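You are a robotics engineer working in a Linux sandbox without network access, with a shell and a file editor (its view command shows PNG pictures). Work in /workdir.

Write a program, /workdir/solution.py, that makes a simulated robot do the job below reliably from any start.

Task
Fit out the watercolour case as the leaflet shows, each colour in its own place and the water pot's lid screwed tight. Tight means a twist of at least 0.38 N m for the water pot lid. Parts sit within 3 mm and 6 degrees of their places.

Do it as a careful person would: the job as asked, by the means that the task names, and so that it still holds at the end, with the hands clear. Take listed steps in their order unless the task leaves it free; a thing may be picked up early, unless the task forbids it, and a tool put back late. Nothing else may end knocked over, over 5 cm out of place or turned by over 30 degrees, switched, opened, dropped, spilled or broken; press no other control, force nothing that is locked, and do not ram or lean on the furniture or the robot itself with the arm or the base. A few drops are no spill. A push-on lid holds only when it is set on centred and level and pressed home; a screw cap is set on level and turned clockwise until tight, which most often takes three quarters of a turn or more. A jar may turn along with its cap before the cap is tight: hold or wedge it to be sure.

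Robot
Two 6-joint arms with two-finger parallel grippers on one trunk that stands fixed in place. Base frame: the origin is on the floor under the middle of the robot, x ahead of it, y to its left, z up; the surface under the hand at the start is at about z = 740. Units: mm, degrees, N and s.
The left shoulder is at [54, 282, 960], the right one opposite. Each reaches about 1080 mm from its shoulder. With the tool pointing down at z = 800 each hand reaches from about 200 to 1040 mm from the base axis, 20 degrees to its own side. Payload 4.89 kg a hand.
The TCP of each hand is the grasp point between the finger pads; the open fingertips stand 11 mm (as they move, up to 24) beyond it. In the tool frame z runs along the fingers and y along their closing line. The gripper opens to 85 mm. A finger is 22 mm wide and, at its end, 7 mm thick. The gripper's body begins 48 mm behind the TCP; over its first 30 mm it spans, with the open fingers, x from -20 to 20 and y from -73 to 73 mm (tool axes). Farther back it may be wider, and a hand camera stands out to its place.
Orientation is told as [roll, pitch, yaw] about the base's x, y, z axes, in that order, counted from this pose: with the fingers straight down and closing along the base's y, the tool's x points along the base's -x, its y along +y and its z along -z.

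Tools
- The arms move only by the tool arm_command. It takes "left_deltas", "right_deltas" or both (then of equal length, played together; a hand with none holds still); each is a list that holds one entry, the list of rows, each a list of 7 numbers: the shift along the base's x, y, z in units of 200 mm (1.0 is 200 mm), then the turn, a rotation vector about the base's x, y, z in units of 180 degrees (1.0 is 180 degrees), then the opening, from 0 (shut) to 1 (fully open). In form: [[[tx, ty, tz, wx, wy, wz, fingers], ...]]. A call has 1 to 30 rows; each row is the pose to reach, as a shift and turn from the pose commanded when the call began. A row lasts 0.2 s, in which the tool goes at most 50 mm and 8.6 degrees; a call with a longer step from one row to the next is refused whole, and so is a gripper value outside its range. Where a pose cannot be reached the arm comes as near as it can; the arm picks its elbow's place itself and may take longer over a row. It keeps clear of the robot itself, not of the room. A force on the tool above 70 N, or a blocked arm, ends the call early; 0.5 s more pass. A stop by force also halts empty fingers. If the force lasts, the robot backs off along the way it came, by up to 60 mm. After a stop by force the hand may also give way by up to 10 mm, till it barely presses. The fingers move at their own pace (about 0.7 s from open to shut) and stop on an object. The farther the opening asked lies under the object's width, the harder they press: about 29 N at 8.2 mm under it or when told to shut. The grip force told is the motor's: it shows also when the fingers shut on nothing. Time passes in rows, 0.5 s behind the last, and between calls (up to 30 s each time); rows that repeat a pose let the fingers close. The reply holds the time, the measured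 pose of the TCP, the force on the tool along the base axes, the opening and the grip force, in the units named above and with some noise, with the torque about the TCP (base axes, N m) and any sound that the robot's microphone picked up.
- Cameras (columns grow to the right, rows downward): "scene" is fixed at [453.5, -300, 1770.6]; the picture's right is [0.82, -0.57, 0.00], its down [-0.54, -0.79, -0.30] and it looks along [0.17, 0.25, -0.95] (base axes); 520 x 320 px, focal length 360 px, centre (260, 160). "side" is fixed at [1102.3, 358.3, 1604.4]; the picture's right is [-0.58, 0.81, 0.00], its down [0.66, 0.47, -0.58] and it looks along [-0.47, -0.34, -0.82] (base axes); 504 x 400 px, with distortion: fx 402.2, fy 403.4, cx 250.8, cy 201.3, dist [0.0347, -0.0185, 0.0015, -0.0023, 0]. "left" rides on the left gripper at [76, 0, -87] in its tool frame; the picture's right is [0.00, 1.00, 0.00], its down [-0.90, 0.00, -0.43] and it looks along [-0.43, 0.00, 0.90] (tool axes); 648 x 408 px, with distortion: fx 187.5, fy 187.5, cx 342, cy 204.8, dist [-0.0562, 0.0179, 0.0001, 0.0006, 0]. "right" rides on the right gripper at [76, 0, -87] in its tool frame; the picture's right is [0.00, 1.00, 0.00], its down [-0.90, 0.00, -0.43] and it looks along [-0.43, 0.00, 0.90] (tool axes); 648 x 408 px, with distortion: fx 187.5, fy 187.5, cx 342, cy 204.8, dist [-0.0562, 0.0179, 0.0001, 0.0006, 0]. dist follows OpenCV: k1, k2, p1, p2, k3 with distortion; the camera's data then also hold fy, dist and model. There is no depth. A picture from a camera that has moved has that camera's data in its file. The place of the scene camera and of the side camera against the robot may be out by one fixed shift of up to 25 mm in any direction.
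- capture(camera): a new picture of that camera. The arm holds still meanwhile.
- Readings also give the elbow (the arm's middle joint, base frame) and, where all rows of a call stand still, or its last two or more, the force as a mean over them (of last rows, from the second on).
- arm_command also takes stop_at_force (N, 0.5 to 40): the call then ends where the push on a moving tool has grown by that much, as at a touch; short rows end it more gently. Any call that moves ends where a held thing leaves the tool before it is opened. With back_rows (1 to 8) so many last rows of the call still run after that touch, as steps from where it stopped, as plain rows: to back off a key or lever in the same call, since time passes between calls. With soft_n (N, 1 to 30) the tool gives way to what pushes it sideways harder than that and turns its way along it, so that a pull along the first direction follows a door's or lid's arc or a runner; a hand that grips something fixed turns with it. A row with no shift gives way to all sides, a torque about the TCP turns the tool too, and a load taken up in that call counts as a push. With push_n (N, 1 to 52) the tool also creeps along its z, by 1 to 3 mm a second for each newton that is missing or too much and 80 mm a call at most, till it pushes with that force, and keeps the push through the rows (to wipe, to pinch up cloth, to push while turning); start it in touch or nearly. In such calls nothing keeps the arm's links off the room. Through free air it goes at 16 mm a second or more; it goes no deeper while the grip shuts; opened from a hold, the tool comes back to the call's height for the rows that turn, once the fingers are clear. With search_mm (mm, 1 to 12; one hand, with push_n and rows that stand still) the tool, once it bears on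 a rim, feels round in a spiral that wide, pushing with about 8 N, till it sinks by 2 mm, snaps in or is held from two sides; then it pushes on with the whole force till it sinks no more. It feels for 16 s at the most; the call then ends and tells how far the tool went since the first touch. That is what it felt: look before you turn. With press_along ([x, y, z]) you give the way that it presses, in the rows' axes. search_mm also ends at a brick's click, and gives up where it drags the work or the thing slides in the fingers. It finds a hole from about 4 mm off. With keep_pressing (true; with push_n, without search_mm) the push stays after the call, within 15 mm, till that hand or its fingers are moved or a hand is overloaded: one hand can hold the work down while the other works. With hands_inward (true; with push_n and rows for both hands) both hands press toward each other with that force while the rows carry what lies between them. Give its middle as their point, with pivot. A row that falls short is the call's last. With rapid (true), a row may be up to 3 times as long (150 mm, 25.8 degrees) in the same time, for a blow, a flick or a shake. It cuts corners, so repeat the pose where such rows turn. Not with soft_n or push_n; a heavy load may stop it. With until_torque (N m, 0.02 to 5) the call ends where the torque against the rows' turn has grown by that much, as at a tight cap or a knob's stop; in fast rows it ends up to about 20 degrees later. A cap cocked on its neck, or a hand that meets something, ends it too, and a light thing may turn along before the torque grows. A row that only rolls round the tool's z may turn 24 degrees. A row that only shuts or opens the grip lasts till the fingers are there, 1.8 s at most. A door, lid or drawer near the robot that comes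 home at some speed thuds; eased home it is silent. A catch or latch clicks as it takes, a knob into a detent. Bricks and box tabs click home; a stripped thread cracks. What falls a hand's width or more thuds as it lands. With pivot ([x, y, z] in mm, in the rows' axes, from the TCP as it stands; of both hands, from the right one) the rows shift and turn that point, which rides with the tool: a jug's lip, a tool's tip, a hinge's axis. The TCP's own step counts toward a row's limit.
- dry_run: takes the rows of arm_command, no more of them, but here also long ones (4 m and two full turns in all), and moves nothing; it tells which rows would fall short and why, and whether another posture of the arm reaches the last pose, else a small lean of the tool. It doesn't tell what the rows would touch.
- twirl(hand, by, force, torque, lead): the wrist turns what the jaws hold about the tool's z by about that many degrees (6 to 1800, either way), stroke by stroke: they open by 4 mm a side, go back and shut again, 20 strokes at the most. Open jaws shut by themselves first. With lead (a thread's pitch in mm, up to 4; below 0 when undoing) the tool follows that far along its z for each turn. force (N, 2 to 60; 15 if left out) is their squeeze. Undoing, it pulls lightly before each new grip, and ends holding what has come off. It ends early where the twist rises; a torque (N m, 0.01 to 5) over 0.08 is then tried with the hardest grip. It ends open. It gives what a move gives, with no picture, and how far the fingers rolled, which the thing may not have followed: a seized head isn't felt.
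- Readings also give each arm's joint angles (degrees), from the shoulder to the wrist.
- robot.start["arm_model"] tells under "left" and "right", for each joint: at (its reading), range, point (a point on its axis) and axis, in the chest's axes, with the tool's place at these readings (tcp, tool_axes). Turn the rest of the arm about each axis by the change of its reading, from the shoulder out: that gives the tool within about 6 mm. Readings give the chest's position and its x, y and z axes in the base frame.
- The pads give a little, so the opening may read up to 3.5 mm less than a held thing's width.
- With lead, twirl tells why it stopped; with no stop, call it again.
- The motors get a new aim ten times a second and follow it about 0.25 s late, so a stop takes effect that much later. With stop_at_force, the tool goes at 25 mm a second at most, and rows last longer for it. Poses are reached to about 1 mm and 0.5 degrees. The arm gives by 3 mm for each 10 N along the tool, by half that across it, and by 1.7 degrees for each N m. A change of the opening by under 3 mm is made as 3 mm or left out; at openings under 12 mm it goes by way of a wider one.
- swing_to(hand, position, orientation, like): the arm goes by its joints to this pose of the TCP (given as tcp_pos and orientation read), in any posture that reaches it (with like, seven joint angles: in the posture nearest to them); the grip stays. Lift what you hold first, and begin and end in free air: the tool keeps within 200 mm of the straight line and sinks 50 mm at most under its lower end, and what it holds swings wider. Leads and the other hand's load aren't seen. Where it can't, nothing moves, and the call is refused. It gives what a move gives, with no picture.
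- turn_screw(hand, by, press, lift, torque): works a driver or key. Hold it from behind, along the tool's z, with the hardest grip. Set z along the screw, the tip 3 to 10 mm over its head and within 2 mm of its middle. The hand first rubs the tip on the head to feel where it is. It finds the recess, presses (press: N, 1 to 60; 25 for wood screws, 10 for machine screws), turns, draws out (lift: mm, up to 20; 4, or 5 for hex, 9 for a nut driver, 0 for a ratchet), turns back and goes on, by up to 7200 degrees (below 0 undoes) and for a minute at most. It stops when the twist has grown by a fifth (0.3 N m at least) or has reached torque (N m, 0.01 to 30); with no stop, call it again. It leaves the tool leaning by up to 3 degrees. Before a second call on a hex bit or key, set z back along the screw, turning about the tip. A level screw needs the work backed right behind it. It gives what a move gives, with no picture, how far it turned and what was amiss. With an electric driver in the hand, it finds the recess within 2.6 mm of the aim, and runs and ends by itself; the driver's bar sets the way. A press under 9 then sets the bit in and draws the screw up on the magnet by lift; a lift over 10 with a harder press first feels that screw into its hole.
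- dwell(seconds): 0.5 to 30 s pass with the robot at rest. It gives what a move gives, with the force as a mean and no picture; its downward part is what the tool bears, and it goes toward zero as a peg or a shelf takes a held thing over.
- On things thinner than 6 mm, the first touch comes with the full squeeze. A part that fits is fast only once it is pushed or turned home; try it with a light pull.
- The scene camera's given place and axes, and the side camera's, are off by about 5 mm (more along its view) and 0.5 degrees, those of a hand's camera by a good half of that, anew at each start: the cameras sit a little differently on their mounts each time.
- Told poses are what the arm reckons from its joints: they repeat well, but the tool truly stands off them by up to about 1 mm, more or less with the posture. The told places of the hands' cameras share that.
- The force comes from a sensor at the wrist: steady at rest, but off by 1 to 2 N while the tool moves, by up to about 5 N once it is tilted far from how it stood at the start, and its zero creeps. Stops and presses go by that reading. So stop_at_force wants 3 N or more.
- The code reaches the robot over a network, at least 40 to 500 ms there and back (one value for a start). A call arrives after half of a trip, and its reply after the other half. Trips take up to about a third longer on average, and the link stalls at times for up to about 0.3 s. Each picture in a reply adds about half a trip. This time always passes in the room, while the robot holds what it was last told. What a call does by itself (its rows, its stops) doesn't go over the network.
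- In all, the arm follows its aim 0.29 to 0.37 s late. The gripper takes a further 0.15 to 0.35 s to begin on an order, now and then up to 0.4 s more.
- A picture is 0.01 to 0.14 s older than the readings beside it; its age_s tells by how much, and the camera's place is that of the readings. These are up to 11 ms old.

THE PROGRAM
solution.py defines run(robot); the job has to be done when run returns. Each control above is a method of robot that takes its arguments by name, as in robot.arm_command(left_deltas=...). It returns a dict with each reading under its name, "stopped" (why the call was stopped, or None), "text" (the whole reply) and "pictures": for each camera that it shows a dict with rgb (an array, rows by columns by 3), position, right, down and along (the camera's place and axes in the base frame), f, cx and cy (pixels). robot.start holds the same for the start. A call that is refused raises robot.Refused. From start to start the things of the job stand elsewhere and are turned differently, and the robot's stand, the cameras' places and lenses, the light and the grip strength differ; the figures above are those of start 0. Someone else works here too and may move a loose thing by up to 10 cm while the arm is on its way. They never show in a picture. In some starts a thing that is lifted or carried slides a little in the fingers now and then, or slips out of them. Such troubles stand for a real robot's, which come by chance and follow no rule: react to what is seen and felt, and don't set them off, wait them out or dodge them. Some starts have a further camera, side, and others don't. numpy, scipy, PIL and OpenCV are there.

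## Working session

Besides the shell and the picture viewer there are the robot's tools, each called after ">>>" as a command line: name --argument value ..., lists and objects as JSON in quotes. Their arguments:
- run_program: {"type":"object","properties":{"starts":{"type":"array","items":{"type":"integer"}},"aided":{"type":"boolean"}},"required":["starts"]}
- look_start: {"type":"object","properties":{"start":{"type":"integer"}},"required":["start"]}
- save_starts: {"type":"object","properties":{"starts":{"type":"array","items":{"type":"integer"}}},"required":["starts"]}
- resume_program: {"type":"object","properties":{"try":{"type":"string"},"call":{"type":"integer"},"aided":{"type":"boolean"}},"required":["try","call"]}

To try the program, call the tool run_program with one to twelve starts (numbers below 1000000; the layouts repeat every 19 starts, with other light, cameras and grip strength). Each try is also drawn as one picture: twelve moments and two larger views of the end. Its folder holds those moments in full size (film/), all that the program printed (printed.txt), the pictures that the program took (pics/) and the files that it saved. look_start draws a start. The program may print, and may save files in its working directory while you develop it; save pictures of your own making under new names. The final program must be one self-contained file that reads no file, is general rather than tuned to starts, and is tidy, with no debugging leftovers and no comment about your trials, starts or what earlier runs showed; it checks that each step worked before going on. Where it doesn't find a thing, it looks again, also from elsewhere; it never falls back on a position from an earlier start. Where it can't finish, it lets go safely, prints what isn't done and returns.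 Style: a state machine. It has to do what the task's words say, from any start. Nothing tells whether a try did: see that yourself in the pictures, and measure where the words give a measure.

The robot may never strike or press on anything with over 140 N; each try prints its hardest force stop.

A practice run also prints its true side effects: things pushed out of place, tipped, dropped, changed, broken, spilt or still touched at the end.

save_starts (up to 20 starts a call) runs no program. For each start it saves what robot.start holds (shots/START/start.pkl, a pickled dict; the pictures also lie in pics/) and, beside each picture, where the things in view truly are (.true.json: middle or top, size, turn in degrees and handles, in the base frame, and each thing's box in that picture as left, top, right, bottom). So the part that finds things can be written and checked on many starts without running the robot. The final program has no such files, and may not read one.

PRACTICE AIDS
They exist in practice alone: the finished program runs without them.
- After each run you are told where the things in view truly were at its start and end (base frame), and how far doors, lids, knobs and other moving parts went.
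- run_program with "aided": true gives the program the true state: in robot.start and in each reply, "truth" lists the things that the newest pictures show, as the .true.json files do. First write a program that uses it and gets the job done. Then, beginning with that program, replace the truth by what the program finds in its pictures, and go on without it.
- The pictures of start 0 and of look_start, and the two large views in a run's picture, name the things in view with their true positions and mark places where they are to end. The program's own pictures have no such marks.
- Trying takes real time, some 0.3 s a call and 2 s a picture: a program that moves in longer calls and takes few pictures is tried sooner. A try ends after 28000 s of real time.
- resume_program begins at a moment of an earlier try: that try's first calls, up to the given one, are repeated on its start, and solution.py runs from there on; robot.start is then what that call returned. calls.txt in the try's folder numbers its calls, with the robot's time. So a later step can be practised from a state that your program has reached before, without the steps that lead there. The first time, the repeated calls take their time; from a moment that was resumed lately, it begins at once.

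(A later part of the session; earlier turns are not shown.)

>>> run_program --starts '[0,2]' --aided true

```text
start 0: the program ran to its end; ended at 1221 s after 669 calls; force stops 0; side effects: none; picture: runs/012_start0/film.png
truly, at the start (base frame, mm): watercolour case middle [765.0, -60.0, 760.0], turned -90.0 degrees; pan rail middle [630.0, -345.0, 753.0], turned -90.0 degrees; white paint pan middle [837.0, 186.0, 756.0], turned 53.0 degrees; yellow paint pan middle [666.0, 286.0, 756.0], turned 30.0 degrees; orange paint pan middle [789.0, 123.0, 756.0], turned -166.0 degrees; red paint pan middle [675.0, 196.0, 756.0], turned -107.0 degrees; pink paint pan middle [591.0, 305.0, 756.0], turned -35.0 degrees; purple paint pan middle [649.0, 366.0, 756.0], turned -180.0 degrees; pan rail middle [700.0, -345.0, 753.0], turned -90.0 degrees; blue paint pan middle [714.0, 262.0, 756.0], turned 160.0 degrees; teal paint pan middle [570.0, 194.0, 749.0], turned 118.0 degrees; green paint pan middle [583.0, 258.0, 753.0], turned 105.0 degrees; beige paint pan middle [709.0, 355.0, 756.0], turned -151.0 degrees; brown paint pan middle [806.0, 309.0, 756.0], turned 12.0 degrees; black paint pan middle [820.0, 356.0, 756.0], turned 68.0 degrees; china mixing dish middle [834.0, -445.0, 756.0], turned -73.0 degrees
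truly, at the end (base frame, mm): watercolour case middle [765.0, -60.0, 760.0], turned -90.0 degrees; pan rail middle [810.0, -5.0, 761.0], turned -90.0 degrees; white paint pan middle [811.0, 60.0, 767.0], turned 90.0 degrees; yellow paint pan middle [811.0, 34.0, 767.0], turned 90.0 degrees; orange paint pan middle [810.0, 9.0, 767.0], turned -90.0 degrees; red paint pan middle [810.0, -17.0, 767.0], turned -89.0 degrees; pink paint pan middle [810.0, -44.0, 767.0], turned -90.0 degrees; purple paint pan middle [810.0, -69.0, 767.0], turned 90.0 degrees; pan rail middle [739.0, -58.0, 765.0], turned -86.0 degrees; blue paint pan middle [750.0, 59.0, 764.0], turned 91.0 degrees; teal paint pan middle [752.0, 37.0, 764.0], turned 92.0 degrees; green paint pan middle [735.0, 7.0, 768.0], turned 94.0 degrees; beige paint pan middle [736.0, -19.0, 769.0], turned -85.0 degrees; brown paint pan middle [738.0, -45.0, 770.0], turned -86.0 degrees; black paint pan middle [740.0, -71.0, 771.0], turned 95.0 degrees; china mixing dish middle [748.0, -148.0, 776.0], turned -88.0 degrees
Setback with the back rail: it is not where it was seen
Setback with the brown pan: stopped in row 3 (left hand): it sank and bears again, or is held from two sides; the commanded pose is now the measured one
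Setback with the water pot: stopped in row 3 (right hand): it sank and bears again, or is held from two sides; the commanded pose is now the measured one
Setback with the lid: it slid too far in the fingers
Setback with the lid: it slid too far in the fingers
Setback with the lid: it slid too far in the fingers
Setback with the lid: it slid too far in the fingers
Setback with the lid: it slid too far in the fingers
Setback with the lid: it slid too far in the fingers
Setback with the lid: it slid too far in the fingers
Setback with the lid: it slid too far in the fingers
Setback with the lid: it slid too far in the fingers
Setback with the lid: it slid too far in the fingers
Setback with the lid: it slid too far in the fingers
Setback with the lid: it slid too far in the fingers
Setback with the lid: it slid too far in the fingers
Setback with the lid: it slid too far in the fingers
Not done: lid, brush.
t 1221.0 cpu 27

start 2: the program ran to its end; ended at 228 s after 151 calls; force stops 0; side effects: none; picture: runs/012_start2/film.png
truly, at the start (base frame, mm): watercolour case middle [715.0, -10.0, 760.0], turned -90.0 degrees; pan rail middle [587.0, -360.0, 753.0], turned -83.0 degrees; white paint pan middle [543.0, 397.0, 756.0], turned -116.0 degrees; yellow paint pan middle [718.0, 177.0, 756.0], turned 119.0 degrees; orange paint pan middle [690.0, 415.0, 756.0], turned 35.0 degrees; red paint pan middle [522.0, 268.0, 751.0], turned -147.0 degrees; pink paint pan middle [608.0, 322.0, 756.0], turned -84.0 degrees; purple paint pan middle [762.0, 291.0, 756.0], turned -97.0 degrees; pan rail middle [650.0, -295.0, 753.0], turned -90.0 degrees; blue paint pan middle [579.0, 126.0, 756.0], turned 159.0 degrees; teal paint pan middle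 [640.0, 205.0, 756.0], turned 130.0 degrees; green paint pan middle [639.0, 429.0, 752.0], turned -177.0 degrees; beige paint pan middle [795.0, 398.0, 756.0], turned -90.0 degrees; brown paint pan middle [726.0, 243.0, 756.0], turned 101.0 degrees; black paint pan middle [794.0, 185.0, 756.0], turned 69.0 degrees; china mixing dish middle [785.0, -433.0, 756.0], turned 174.0 degrees
truly, at the end (base frame, mm): watercolour case middle [715.0, -10.0, 760.0], turned -90.0 degrees; pan rail middle [760.0, 46.0, 761.0], turned -90.0 degrees; white paint pan middle [543.0, 397.0, 756.0], turned -116.0 degrees; yellow paint pan middle [718.0, 177.0, 756.0], turned 119.0 degrees; orange paint pan middle [690.0, 415.0, 756.0], turned 35.0 degrees; red paint pan middle [522.0, 268.0, 751.0], turned -147.0 degrees; pink paint pan middle [608.0, 322.0, 756.0], turned -84.0 degrees; purple paint pan middle [762.0, 291.0, 756.0], turned -97.0 degrees; pan rail middle [580.0, -227.0, 753.0], turned 90.0 degrees; blue paint pan middle [579.0, 126.0, 756.0], turned 159.0 degrees; teal paint pan middle [640.0, 205.0, 756.0], turned 130.0 degrees; green paint pan middle [639.0, 429.0, 752.0], turned -177.0 degrees; beige paint pan middle [795.0, 398.0, 756.0], turned -90.0 degrees; brown paint pan middle [726.0, 243.0, 756.0], turned 101.0 degrees; black paint pan middle [794.0, 185.0, 756.0], turned 69.0 degrees; china mixing dish middle [785.0, -433.0, 756.0], turned 174.0 degrees
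Setback with the front rail: stopped in row 3 (right hand): it sank and bears again, or is held from two sides; the commanded pose is now the measured one
Setback with the front rail: the grip missed
Not done: front rail, white pan, yellow pan, orange pan, red pan, pink pan, purple pan, blue pan, teal pan, green pan, beige pan, brown pan, black pan, sponge, dish, water pot, lid, brush.
t 228.1 cpu 14
```

```bash
cd /workdir && ls && wc -l src/* && cat mk.py sub.py shim.py && cat src/1_head* src/2_geom* src/3_shapes*
```

```text
M.py
base.py
cache
cal.pkl
cal0.pkl
cam.py
casegeo.pkl
casegeo.py
casegeo2.pkl
casegeo2.py
col.pkl
collect.py
dev.py
fit0.py
grid.py
lidtest.py
log.txt
mk.py
mos.py
o2.txt
objgeo.py
pics
prof.pkl
ref.pkl
runs
s1.py
s10.py
s11.py
s12.py
s2.py
s3.py
s4.py
s5.py
s6.py
s7.py
s8.py
s9.py
shim.py
shots
show.py
solution.py
src
st1.pkl
st2.pkl
start0
sub.py
t0.py
t_cal.py
t_pan.py
t_plan.py
t_stat.py
t_survey.py
tr.py
v
   15 src/1_head.py
  187 src/2_geom.py
  209 src/3_shapes.py
  246 src/4_vision.py
  174 src/5_recognise.py
  221 src/6_scene.py
  125 src/7_arm.py
  192 src/8_plan.py
  403 src/9_job.py
 1772 total
import glob,sys,os
def text(): return ''.join(open(f).read() for f in sorted(glob.glob('/workdir/src/[0-9]*.py')))
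t='/workdir/.M%d'%os.getpid(); open(t,'w').write(text()); os.replace(t,'/workdir/M.py')
if len(sys.argv)>1:
    open('/workdir/solution.py','w').write(text()+''.join(open(f).read() for f in sys.argv[1:] if f!='final'))
def sub(f,a,b):
    f='/workdir/src/'+[x for x in __import__('os').listdir('/workdir/src') if x.startswith(str(f)) and x.endswith('.py')][0]
    s=open(f).read(); assert s.count(a)==1,(f,a[:60],s.count(a)); open(f,'w').write(s.replace(a,b))
def between(f,a,b,new):
    f='/workdir/src/'+[x for x in __import__('os').listdir('/workdir/src') if x.startswith(str(f)) and x.endswith('.py')][0]
    s=open(f).read(); assert s.count(a)==1,(f,a,s.count(a)); i=s.index(a); j=s.index(b,i) if b else len(s); open(f,'w').write(s[:i]+new+s[j:])


# ======== dev shim
import pickle as _pk, time as _tm, traceback as _tb
_log=open('log.txt','w'); _V=[]; _S={'state':'','t':0,'truth':{},'n':0}
def _L(*a): print('%6.1f'%_S['t'],*a,file=_log,flush=True)
def _p(T): return 'None' if T is None else '(%.1f %.1f %.1f|t%.1f y%.1f)'%(*place_of(T),tilt_of(T),yaw_of(T))
def _t(T): return '(%.1f %.1f %.1f|t%.1f h%.1f)'%(*place_of(T),angle_between(T[:3,2],-Z),heading_of(T))
class _R:
    def __init__(s,r): s.r=r; s.start=r.start; s.Refused=r.Refused
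    def arm_command(s,**k):
        h='left' if 'left_deltas' in k else 'right'; r=s.r.arm_command(**k); _S['t']=r['t']; _S['n']+=1; rows=k[h+'_deltas'][0]
        _L('   #%d'%_S['n'],h[0],len(rows),{a:b for a,b in k.items() if 'deltas' not in a} or '','o%.0f'%(rows[-1][6]*85),r[h+'_tcp_pos'],r[h+'_orientation'],'F',r[h+'_force'],'T',r[h+'_wrist_torque'],'w',r[h+'_width'],r[h+'_grasp_force'],r['stopped'] or '',
           ' '.join(l for l in r['text'].split('\n') if any(w in l for w in('sound','search','short','felt','heard','note'))))
        return r
    def capture(s,**k):
        r=s.r.capture(**k); _S['n']+=1; _S['truth']=r.get('truth'); _S['pic']=r['pictures'][k['camera']]; return r
_look=Arm.look
def _lk(a):
    v=_look(a); j=_S['job']; p=j.part; sc=j.scene
    _V.append(dict(n=_S['n'],hand=a.name,pic={k:x for k,x in _S['pic'].items() if k!='rgb'},mount=a.mount,wood=a.wood,tool=a.pose,width=a.width,state=_S['state'],truth=_S['truth'],
        part=p and p.step.name,case=sc and sc.case,station=sc and sc.station,parts=sc and [(q.step.name,q.pose,q.seated,q.paint) for q in sc.parts],plan=j.plan and (j.plan.grip.pose,j.plan.target,j.plan.seats)))
    _L('   #%d pic'%_S['n'],a.name); _pk.dump(_V,open('V.pkl','wb')); return v
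Arm.look=_lk
def _near(T):
    c=[t for t in (_S['truth'] or []) if 'case' not in t['name']]
    if not c or T is None: return ''
    t=min(c,key=lambda t:np.linalg.norm(t['centre']-place_of(T))); e=place_of(T)-t['centre']
    return 'TRUE %s e%s t%s y%s'%(t['name'],e.round(1),t['tilt'],t['yaw']) if np.linalg.norm(e)<25 else ''
def _wrap(name):
    f=getattr(Job,name)
    def g(j):
        _S['state']=name; _L(name,j.part and j.part.step.name,'cpu%.0f'%_tm.process_time())
        try: r=f(j)
        except Setback as e: _L('  SETBACK',e); raise
        if name in('set_up','seek'):
            _L('  case',_p(j.scene.case),'mounts',[place_of(a.mount).round(1) for a in j.arms])
            for q in j.scene.parts: _L('    ',q.step.name,_p(q.pose),'%.2f'%getattr(q,'share',0),'blank' if q.is_blank() else '')
        if name=='look': _L('  seen',_p(j.part.pose),'%.2f'%j.part.share,_near(j.part.pose),'plan',j.plan.arm.name,j.plan.seats,_t(j.part.pose@j.plan.grip.pose),'>',_t(j.plan.target@j.plan.grip.pose),j.plan.grip[1:])
        if name=='peep': _L('  shadows',j.part.shadows)
        return r
    setattr(Job,name,g)
for _n in 'set_up seek look peep take bring lay seat check start_lid clamp_pot tighten hand_back recover inspect finish'.split(): _wrap(_n)
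_hp=held_pose
def held_pose(part,tool,view):
    r=_hp(part,tool,view); d=inverse(tool)@r@inverse(part.pose)@tool
    _L('  held',(inverse(tool)@r-inverse(tool)@part.pose)[:3,3].round(1),turn_of(d).round(1),_near(r),'case',_p(_S['job'].scene.case)); return r
_lw=Job.lower
def _lower(j,d):
    h=_lw(j,d); _L('  height %.1f'%h); return h
Job.lower=_lower
def run(robot):
    j=_S['job']=Job(_R(robot))
    try: j.run()
    except Exception: _L(_tb.format_exc()); print(_tb.format_exc()[-600:])
    print('t',_S['t'],'cpu',round(_tm.process_time()))
"""Fits out the watercolour case in the order that its leaflet shows.

Units are mm, degrees and N. A pose is a 4 x 4 matrix in the robot's base frame.
"""
import functools
import itertools
from collections import namedtuple

import cv2
import numpy as np
from scipy.ndimage import map_coordinates
from scipy.optimize import linear_sum_assignment
from scipy.spatial import ConvexHull
from scipy.spatial.transform import Rotation


# ---------------------------------------------------------------- geometry

X, Y, Z = np.eye(3)


def unit(v):
    v = np.asarray(v, float)
    return v / (np.linalg.norm(v, axis=-1, keepdims=True) + 1e-12)


def shift(*xyz):
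    pose = np.eye(4)
    pose[:3, 3] = np.hstack(xyz)
    return pose


def turn(vector):
    pose = np.eye(4)
    pose[:3, :3] = Rotation.from_rotvec(vector, degrees=True).as_matrix()
    return pose


def spin(degrees):
    return turn(Z * degrees)


def spin_about(pose, degrees):
    """The pose, turned about the upright through its origin."""
    return put_at(spin(degrees) @ pose, place_of(pose))


def inverse(pose):
    return np.linalg.inv(pose)


def carry(pose, points):
    return np.asarray(points, float) @ pose[:3, :3].T + pose[:3, 3]


def place_of(pose):
    return pose[..., :3, 3]


def put_at(pose, position):
    pose = pose.copy()
    pose[:3, 3] = position
    return pose


def turn_of(pose):
    return Rotation.from_matrix(pose[:3, :3]).as_rotvec(degrees=True)


def yaw_of(pose):
    return np.degrees(np.arctan2(pose[1, 0] - pose[0, 1], pose[0, 0] + pose[1, 1]))


def angle_between(a, b):
    return np.degrees(np.arccos(np.clip(unit(a) @ unit(b), -1, 1)))


def tilt_of(pose):
    return angle_between(pose[:3, 2], Z)


def angle_apart(a, b):
    return np.linalg.norm(turn_of(inverse(a) @ b))


def swing(a, b):
    """The shortest turn that takes direction a to direction b."""
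    return turn(unit(np.cross(a, b)) * angle_between(a, b))


def wrap(degrees, period=360):
    return (degrees + period / 2) % period - period / 2


def distance(a, b):
    """Horizontal distance of two poses."""
    return np.linalg.norm(a[:2, 3] - b[:2, 3])


def block(x0, x1, y0, y1, z0, z1):
    """A box as (pose of its middle, half sizes)."""
    low, high = np.array([x0, y0, z0], float), np.array([x1, y1, z1], float)
    return shift((low + high) / 2), np.abs(high - low) / 2


def moved(pose, blocks):
    return [(pose @ middle, half) for middle, half in blocks]


def corners(middle, half):
    return carry(middle, np.array(list(itertools.product((-1, 1), repeat=3))) * half)


def skin(blocks, spacing):
    """Points on the faces of boxes."""
    points = []
    for middle, half in blocks:
        axes = [np.linspace(-1, 1, int(np.ceil(2 * h / spacing)) + 1) for h in half]
        grid = np.stack(np.meshgrid(*axes), -1).reshape(-1, 3)
        points.append(carry(middle, grid[np.abs(grid).max(1) == 1] * half))
    return np.vstack(points)


class Obstacles:
    """Boxes to keep clear of."""

    def __init__(self, blocks):
        self.middles = np.array([middle for middle, _ in blocks])
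        self.halves = np.array([half for _, half in blocks])
        self.extents = np.einsum('nij,nj->ni', np.abs(self.middles[:, :3, :3]), self.halves)

    def gap(self, points, limit):
        """Least distance from the points to the boxes, up to a limit; below zero inside one."""
        points, places = np.atleast_2d(points), place_of(self.middles)
        apart = np.maximum(points.min(0) - places, places - points.max(0)) - self.extents
        near = apart.max(1) < limit
        out = np.abs((points - places[near, None]) @ self.middles[near, :3, :3]) - self.halves[near, None]
        away = np.linalg.norm(np.maximum(out, 0), axis=2) + np.minimum(out.max(2), 0)
        return away.min(initial=limit)

    def clear(self, points, margin):
        return self.gap(points, margin) >= margin


def hidden(eye, points, blocks):
    """Which of the sight lines from the eye to the points pass through a box."""
    if not blocks or not len(points):
        return np.zeros(len(points), bool)
    middles = np.array([b[0] for b in blocks])
    halves = np.array([b[1] for b in blocks])[:, None]
    start = (eye - place_of(middles))[:, None] @ middles[:, :3, :3]
    way = (points - eye) @ middles[:, :3, :3] + 1e-9
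    a, b = (-halves - start) / way, (halves - start) / way
    enter, leave = np.minimum(a, b).max(2), np.maximum(a, b).min(2)
    return ((enter < leave) & (enter < 1) & (leave > 0)).any(0)


# ---------------------------------------------------------------- the gripper

DOWN = turn(180 * Y)
CAMERA_AT = np.array([76.0, 0.0, -87.0])
FULL_OPENING = 85.0
HOUSING = [block(38, 102, -26, 26, -124, -74), block(-44, 44, -44, 44, -292, -150)]


def fingertip(width):
    """How far the fingertips stand beyond the TCP at this opening."""
    return 24.3 - 57.15 + np.sqrt(57.15 ** 2 - (width / 2 - 5.5) ** 2)


def finger_blocks(width):
    tip, y = fingertip(width), width / 2
    return [block(-11, 11, s * y, s * (y + thickness), tip - back, tip - front)
            for s in (1, -1) for thickness, front, back in ((7, 0, 7), (13.5, 7, 41))]


def palm_blocks(width):
    tip, y, span = fingertip(width), width / 2, 62 + 0.13 * width
    return [block(-19, 19, s * (y + 1), s * (y + 34), tip - 60, tip - 41) for s in (1, -1)] \
        + [block(-20, 20, -span, span, -85, -40), block(-38, 38, -42, 42, -150, -72)]


@functools.lru_cache(maxsize=None)
def finger_points(opening, width):
    """Points on the fingers as they go from an opening to a width."""
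    return skin(finger_blocks(opening) + finger_blocks(width), 4.0)


@functools.lru_cache(maxsize=None)
def palm_points(opening):
    """Points on the hand behind its fingers."""
    return skin(palm_blocks(opening) + HOUSING, 18.0)


@functools.lru_cache(maxsize=None)
def hand_points(opening):
    return np.vstack([skin(finger_blocks(opening), 12.0), palm_points(opening)])


def heading_of(tool):
    """The tool's yaw, once it is stood upright."""
    return yaw_of(swing(tool[:3, 2], -Z) @ tool @ DOWN)

# ---------------------------------------------------------------- shapes

def circle(radius, sides=24):
    angles = np.arange(sides) * 2 * np.pi / sides
    return radius * np.c_[np.cos(angles), np.sin(angles)]


def rectangle(x, y):
    return np.array([[x, y], [-x, y], [-x, -y], [x, -y]], float)


def stack(*layers):
    """The corners of a convex body, from (outline, height) pairs."""
    return np.vstack([np.c_[outline, np.full(len(outline), z)] for outline, z in layers])


def ridges(vertices, spacing, most=80):
    """Samples on the edges of a convex piece: point, tangent and both faces' normals."""
    hull = ConvexHull(vertices)
    samples = []
    for a, neighbours in enumerate(hull.neighbors):
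        for k, b in enumerate(neighbours):
            n1, n2 = hull.equations[[a, b], :3]
            if a < b and n1 @ n2 < 0.9999:
                p, q = vertices[np.delete(hull.simplices[a], k)]
                count = np.clip(round(np.linalg.norm(q - p) / spacing), 1, most)
                samples += [[p + (q - p) * (i + 0.5) / count, unit(np.cross(n1, n2)), n1, n2]
                            for i in range(count)]
    return np.array(samples)


def decal(outline, z, spacing):
    """Samples round a dark patch on a top face; the outline runs anticlockwise."""
    samples = []
    for p, q in zip(outline, np.roll(outline, -1, 0)):
        count = max(1, round(np.linalg.norm(q - p) / spacing))
        samples += [[[*(p + (q - p) * (i + 0.5) / count), z], [*unit(p - q), 0], Z, Z]
                    for i in range(count)]
    return np.array(samples)


class Shape:
    """The edges that a part shows, and the tint that sets it off from what lies round it."""

    def __init__(self, tint, solid, patches=(), shading=0.0, blocks=()):
        samples = np.vstack([solid, *patches])
        self.tint, self.shading, self.blocks = tint, shading, list(blocks)
        self.points, self.tangents = samples[:, 0], samples[:, 1]
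        self.normals = samples[:, 2:].swapaxes(0, 1)
        self.values = np.ones((2, len(samples)))
        self.values[1, len(solid):] = 0

    def steps(self, poses, eye, every=1):
        """For each pose and sample the expected step in tint across the edge; 0 if unseen."""
        local = np.einsum('hji,hj->hi', poses[:, :3, :3], eye - place_of(poses))
        grazing = 0.06 * np.linalg.norm(local, axis=1, keepdims=True)
        seen = []
        for normals, values in zip(self.normals[:, ::every], self.values[:, ::every]):
            facing = local @ normals.T - (self.points[::every] * normals).sum(1) > grazing
            seen.append(facing * values * (1 + self.shading * poses[:, 2, :3] @ normals.T))
        step = seen[0] - seen[1]
        return np.sign(step) * (np.abs(step) > 0.25)


def box_edges(*profile):
    """The edges of a box-like body, from (half length, half width, height) triples."""
    return ridges(stack(*((rectangle(x, y), z) for x, y, z in profile)), 3.0, 18)


def round_edges(*profile):
    """The edges of a round body, from (radius, height) pairs."""
    return ridges(stack(*((circle(radius), z) for radius, z in profile)), 4.0)


# ---------------------------------------------------------------- the kit and its leaflet

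# The case's frame: origin in the middle of its underside, x to its back, y to its left.
FLOOR = 8.0
RAIL_ROWS, RAIL_Y, CELL_PITCH = (45.0, -16.0), 55.5, 26.0
SPONGE_AT, DISH_AT, RING_AT = (46.0, -56.3), (-17.0, -88.2), (46.0, -114.2)
FORK_X, FORK_YS = -64.0, (-20.0, 60.0)
CASE_WALLS = [wall for s in (1, -1) for wall in (block(s * 84.4, s * 92, -153, 153, 0, 18),
                                                 block(-92, 92, s * 145.1, s * 153, 0, 18))]


def case_blocks():
    blocks = list(CASE_WALLS)
    for s in (1, -1):
        for x in RAIL_ROWS:
            y = RAIL_Y + s * 80.9
            blocks.append(block(x - 22.8, x + 22.8, y, y + s * 3.7, FLOOR, 13))
            blocks += [block(x + q * 19.15, x + q * 22.85, y, y - s * 14.6, FLOOR, 13) for q in (1, -1)]
        for (x, y), a, b in ((SPONGE_AT, 20.75, 13.7), (DISH_AT, 20.75, 26.75)):
            blocks += [block(x + s * a, x + s * (a + 2.8), y - b - 2.8, y + b + 2.8, FLOOR, 12),
                       block(x - a - 2.8, x + a + 2.8, y + s * b, y + s * (b + 2.8), FLOOR, 12)]
        blocks += [block(FORK_X + s * 6, FORK_X + s * 10, y - 4, y + 4, FLOOR, 22) for y in FORK_YS]
    blocks += [block(FORK_X - 10, FORK_X + 10, y - 4, y + 4, FLOOR, 14) for y in FORK_YS]
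    for k in range(16):
        blocks += moved(shift(RING_AT, 0) @ spin(22.5 * k), [block(19.8, 23.5, -4.6, 4.6, FLOOR, 15)])
    return blocks


def case_shape():
    blocks = case_blocks()
    samples = np.vstack([ridges(corners(*b), 4.0) for b in blocks])
    samples[:, 0, 2] = np.maximum(samples[:, 0, 2], FLOOR)
    inside = (np.abs(samples[:, 0, 0]) < 85) & (np.abs(samples[:, 0, 1]) < 146)
    return Shape('wood', samples[inside], blocks=blocks)


CASE = case_shape()
CASE_OUTLINE = block(-92, 92, -153, 153, 0, 60)
CASE_FLOOR = block(-92, 92, -153, 153, 0, FLOOR)

# The work station, in the frame of the case as it stands on its mat at first.
MAT_HEIGHT, MAT_THICKNESS, REST_HEIGHT = 749.0, 9.0, 8.7
TABLE = block(-205, 230, -535, 535, -50, -MAT_THICKNESS)
MAT = block(-175, 95, -425, 425, -MAT_THICKNESS, 0)
LEAFLET_STAND = moved(shift(118.5, 0, 1) @ turn(20 * Y), [block(0, 80, -262, 158, -12, 310)]) \
    + [block(130, 300, -262, 158, -MAT_THICKNESS, 30)]
TUB = block(119, 300, 216, 502, -MAT_THICKNESS, 64)
BRUSH_REST = [block(-154, -133, y - 4, y + 4, 0, 22) for y in (-30, 49)]
FURNITURE = LEAFLET_STAND + [TUB] + BRUSH_REST


# Hues: ranges of green to red, of blue to red and of blue itself, as logarithms and against the mat's.
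ANY = (-9, 9)
ANY_HUE = (ANY, ANY, ANY)
GREY, WHITE = ((-0.05, 0.5), (0.1, 0.9), ANY), ((-0.05, 0.5), (0.1, 0.9), (0.25, 9))
BLUE, YELLOW, RED = ((0.2, 9), (0.55, 9), ANY), ((-0.3, 0.3), (-9, -0.2), ANY), ((-9, -0.35), (-9, 0.1), ANY)


class Kind:
    """A sort of part. Its origin is in its middle, z points up and the fingers close along y.

    depth: how far beyond its middle the fingertips go. offsets: where along x it may be held.
    leans: how far the tool may lean on it while it is seated. turns: the yaws that seat it alike,
    or for a round part the tool's headings. squeeze: how far under its width the jaws are sent,
    give: how far under it they may then stand.
    """

    def __init__(self, size, shape, hues, depth, offsets=(0,), leans=15, turns=(0, 180), squeeze=10,
                 give=4.5, is_round=False, body=None):
        self.size, self.shape, self.hues = np.array(size, float), shape, hues
        self.depth, self.offsets, self.leans, self.turns = depth, offsets, leans, turns
        self.squeeze, self.give, self.is_round = squeeze, give, is_round
        half = self.size / 2
        if is_round:
            self.body = [(spin(yaw), half * [1, 0.58, 1]) for yaw in (0, 60, 120)]
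        else:
            self.body = [body or (np.eye(4), half)]

    def height(self, poses):
        """How far the middle lies above the lowest point in these attitudes."""
        up = np.abs(poses[..., 2, :3])
        if self.is_round:
            return (np.hypot(up[..., 0], up[..., 1]) * self.size[0] + up[..., 2] * self.size[2]) / 2
        return up @ self.size / 2


PAN_EDGES = box_edges((9.7, 15.2, -4.5), (9.7, 15.2, 6))
PAINTED_PAN = Shape('white', PAN_EDGES, [decal(rectangle(7.8, 13.3), 6.2, 3.0)], shading=0.7)
POT_EDGES = round_edges((19.3, -19), (19.3, 4), (16.3, 21))
HANDLE_EDGES = ridges(stack((circle(3, 12), -62), (circle(5, 12), -35), (circle(5, 12), 62))[:, [2, 0, 1]], 4.0)
ANY_HEADING = (0, 30, -30, 60, -60, 90, -90)

RAIL = Kind((161, 37, 8), Shape('white', box_edges((80.5, 18, 0), (80.5, 18, 4))), GREY, 2.0,
            offsets=(0, 20, -20, 40, -40, 55, -55))
PAN = Kind((19, 30, 14), Shape('white', PAN_EDGES, shading=0.7), ANY_HUE, 0.5, leans=5)
SPONGE = Kind((40, 26, 20), Shape('yellow', box_edges((19, 12, -9), (19, 12.7, 9))), YELLOW, 3.0, squeeze=7, give=7)
DISH = Kind((52, 40, 15), Shape('white', box_edges((24, 18, -7.5), (26, 20, 7.5)), shading=0.7), WHITE, 1.5,
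            offsets=(0, 10, -10))
POT = Kind((38.6, 38.6, 42), Shape('cool', POT_EDGES, [decal(circle(13.3), 21, 4.0)]), GREY, 7.0,
           turns=ANY_HEADING, is_round=True)
LID = Kind((40.6, 40.6, 13), Shape('cool', round_edges((19.8, -6.5), (20.3, 6))), BLUE, 3.5,
           leans=0, turns=(110, 90), is_round=True)
SHUT_POT = Kind((40.6, 40.6, 48), Shape('cool', round_edges((19.3, -22), (20.3, 11), (20.3, 23.5))), BLUE, -15.0,
                leans=0, turns=ANY_HEADING, is_round=True)
BRUSH = Kind((124, 10, 10), Shape('red', HANDLE_EDGES), RED, 4.0, offsets=(12, 0, 24), turns=(0,),
             body=block(-62, 112, -5, 5, -5, 5))

# The paints in the leaflet's order, each with its colour as a multiple of the mat's.
PAINTS = {'white': (1.56, 1.86, 2.29), 'yellow': (1.75, 1.69, 0.56), 'orange': (1.76, 1.00, 0.54),
          'red': (1.38, 0.41, 0.48), 'pink': (1.61, 1.05, 1.76), 'purple': (0.87, 0.57, 1.61),
          'blue': (0.41, 0.63, 1.94), 'teal': (0.37, 1.36, 1.70), 'green': (0.53, 1.19, 0.57),
          'beige': (1.49, 1.43, 1.16), 'brown': (0.92, 0.68, 0.60), 'black': (0.40, 0.43, 0.53)}
SHADED_WHITE = (1.5, 1.62, 1.85)
BLANK_COSTS = np.array([0.0] + [1.0] * (len(PAINTS) - 1))

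Step = namedtuple('Step', 'name kind seat')


def leaflet():
    """The parts in the order of the leaflet, each with its pose in the case."""
    steps = [Step(f'{row} rail', RAIL, shift(x, RAIL_Y, FLOOR + 4) @ spin(90))
             for row, x in zip(('back', 'front'), RAIL_ROWS)]
    for number, colour in enumerate(PAINTS):
        cell = RAIL_ROWS[number // 6], RAIL_Y + (2.5 - number % 6) * CELL_PITCH
        steps.append(Step(f'{colour} pan', PAN, shift(cell, FLOOR + 10) @ spin(90)))
    return steps + [Step('sponge', SPONGE, shift(SPONGE_AT, FLOOR + 10)),
                    Step('dish', DISH, shift(DISH_AT, FLOOR + 7.5) @ spin(90)),
                    Step('water pot', POT, shift(RING_AT, FLOOR + 21)),
                    Step('lid', LID, shift(RING_AT, FLOOR + 48.5)),
                    Step('brush', BRUSH, shift(FORK_X, 32.3, 19) @ spin(-90))]


LEAFLET = leaflet()
SHUT_POT_STEP = Step('shut water pot', SHUT_POT, shift(RING_AT, FLOOR + SHUT_POT.size[2] / 2))
```

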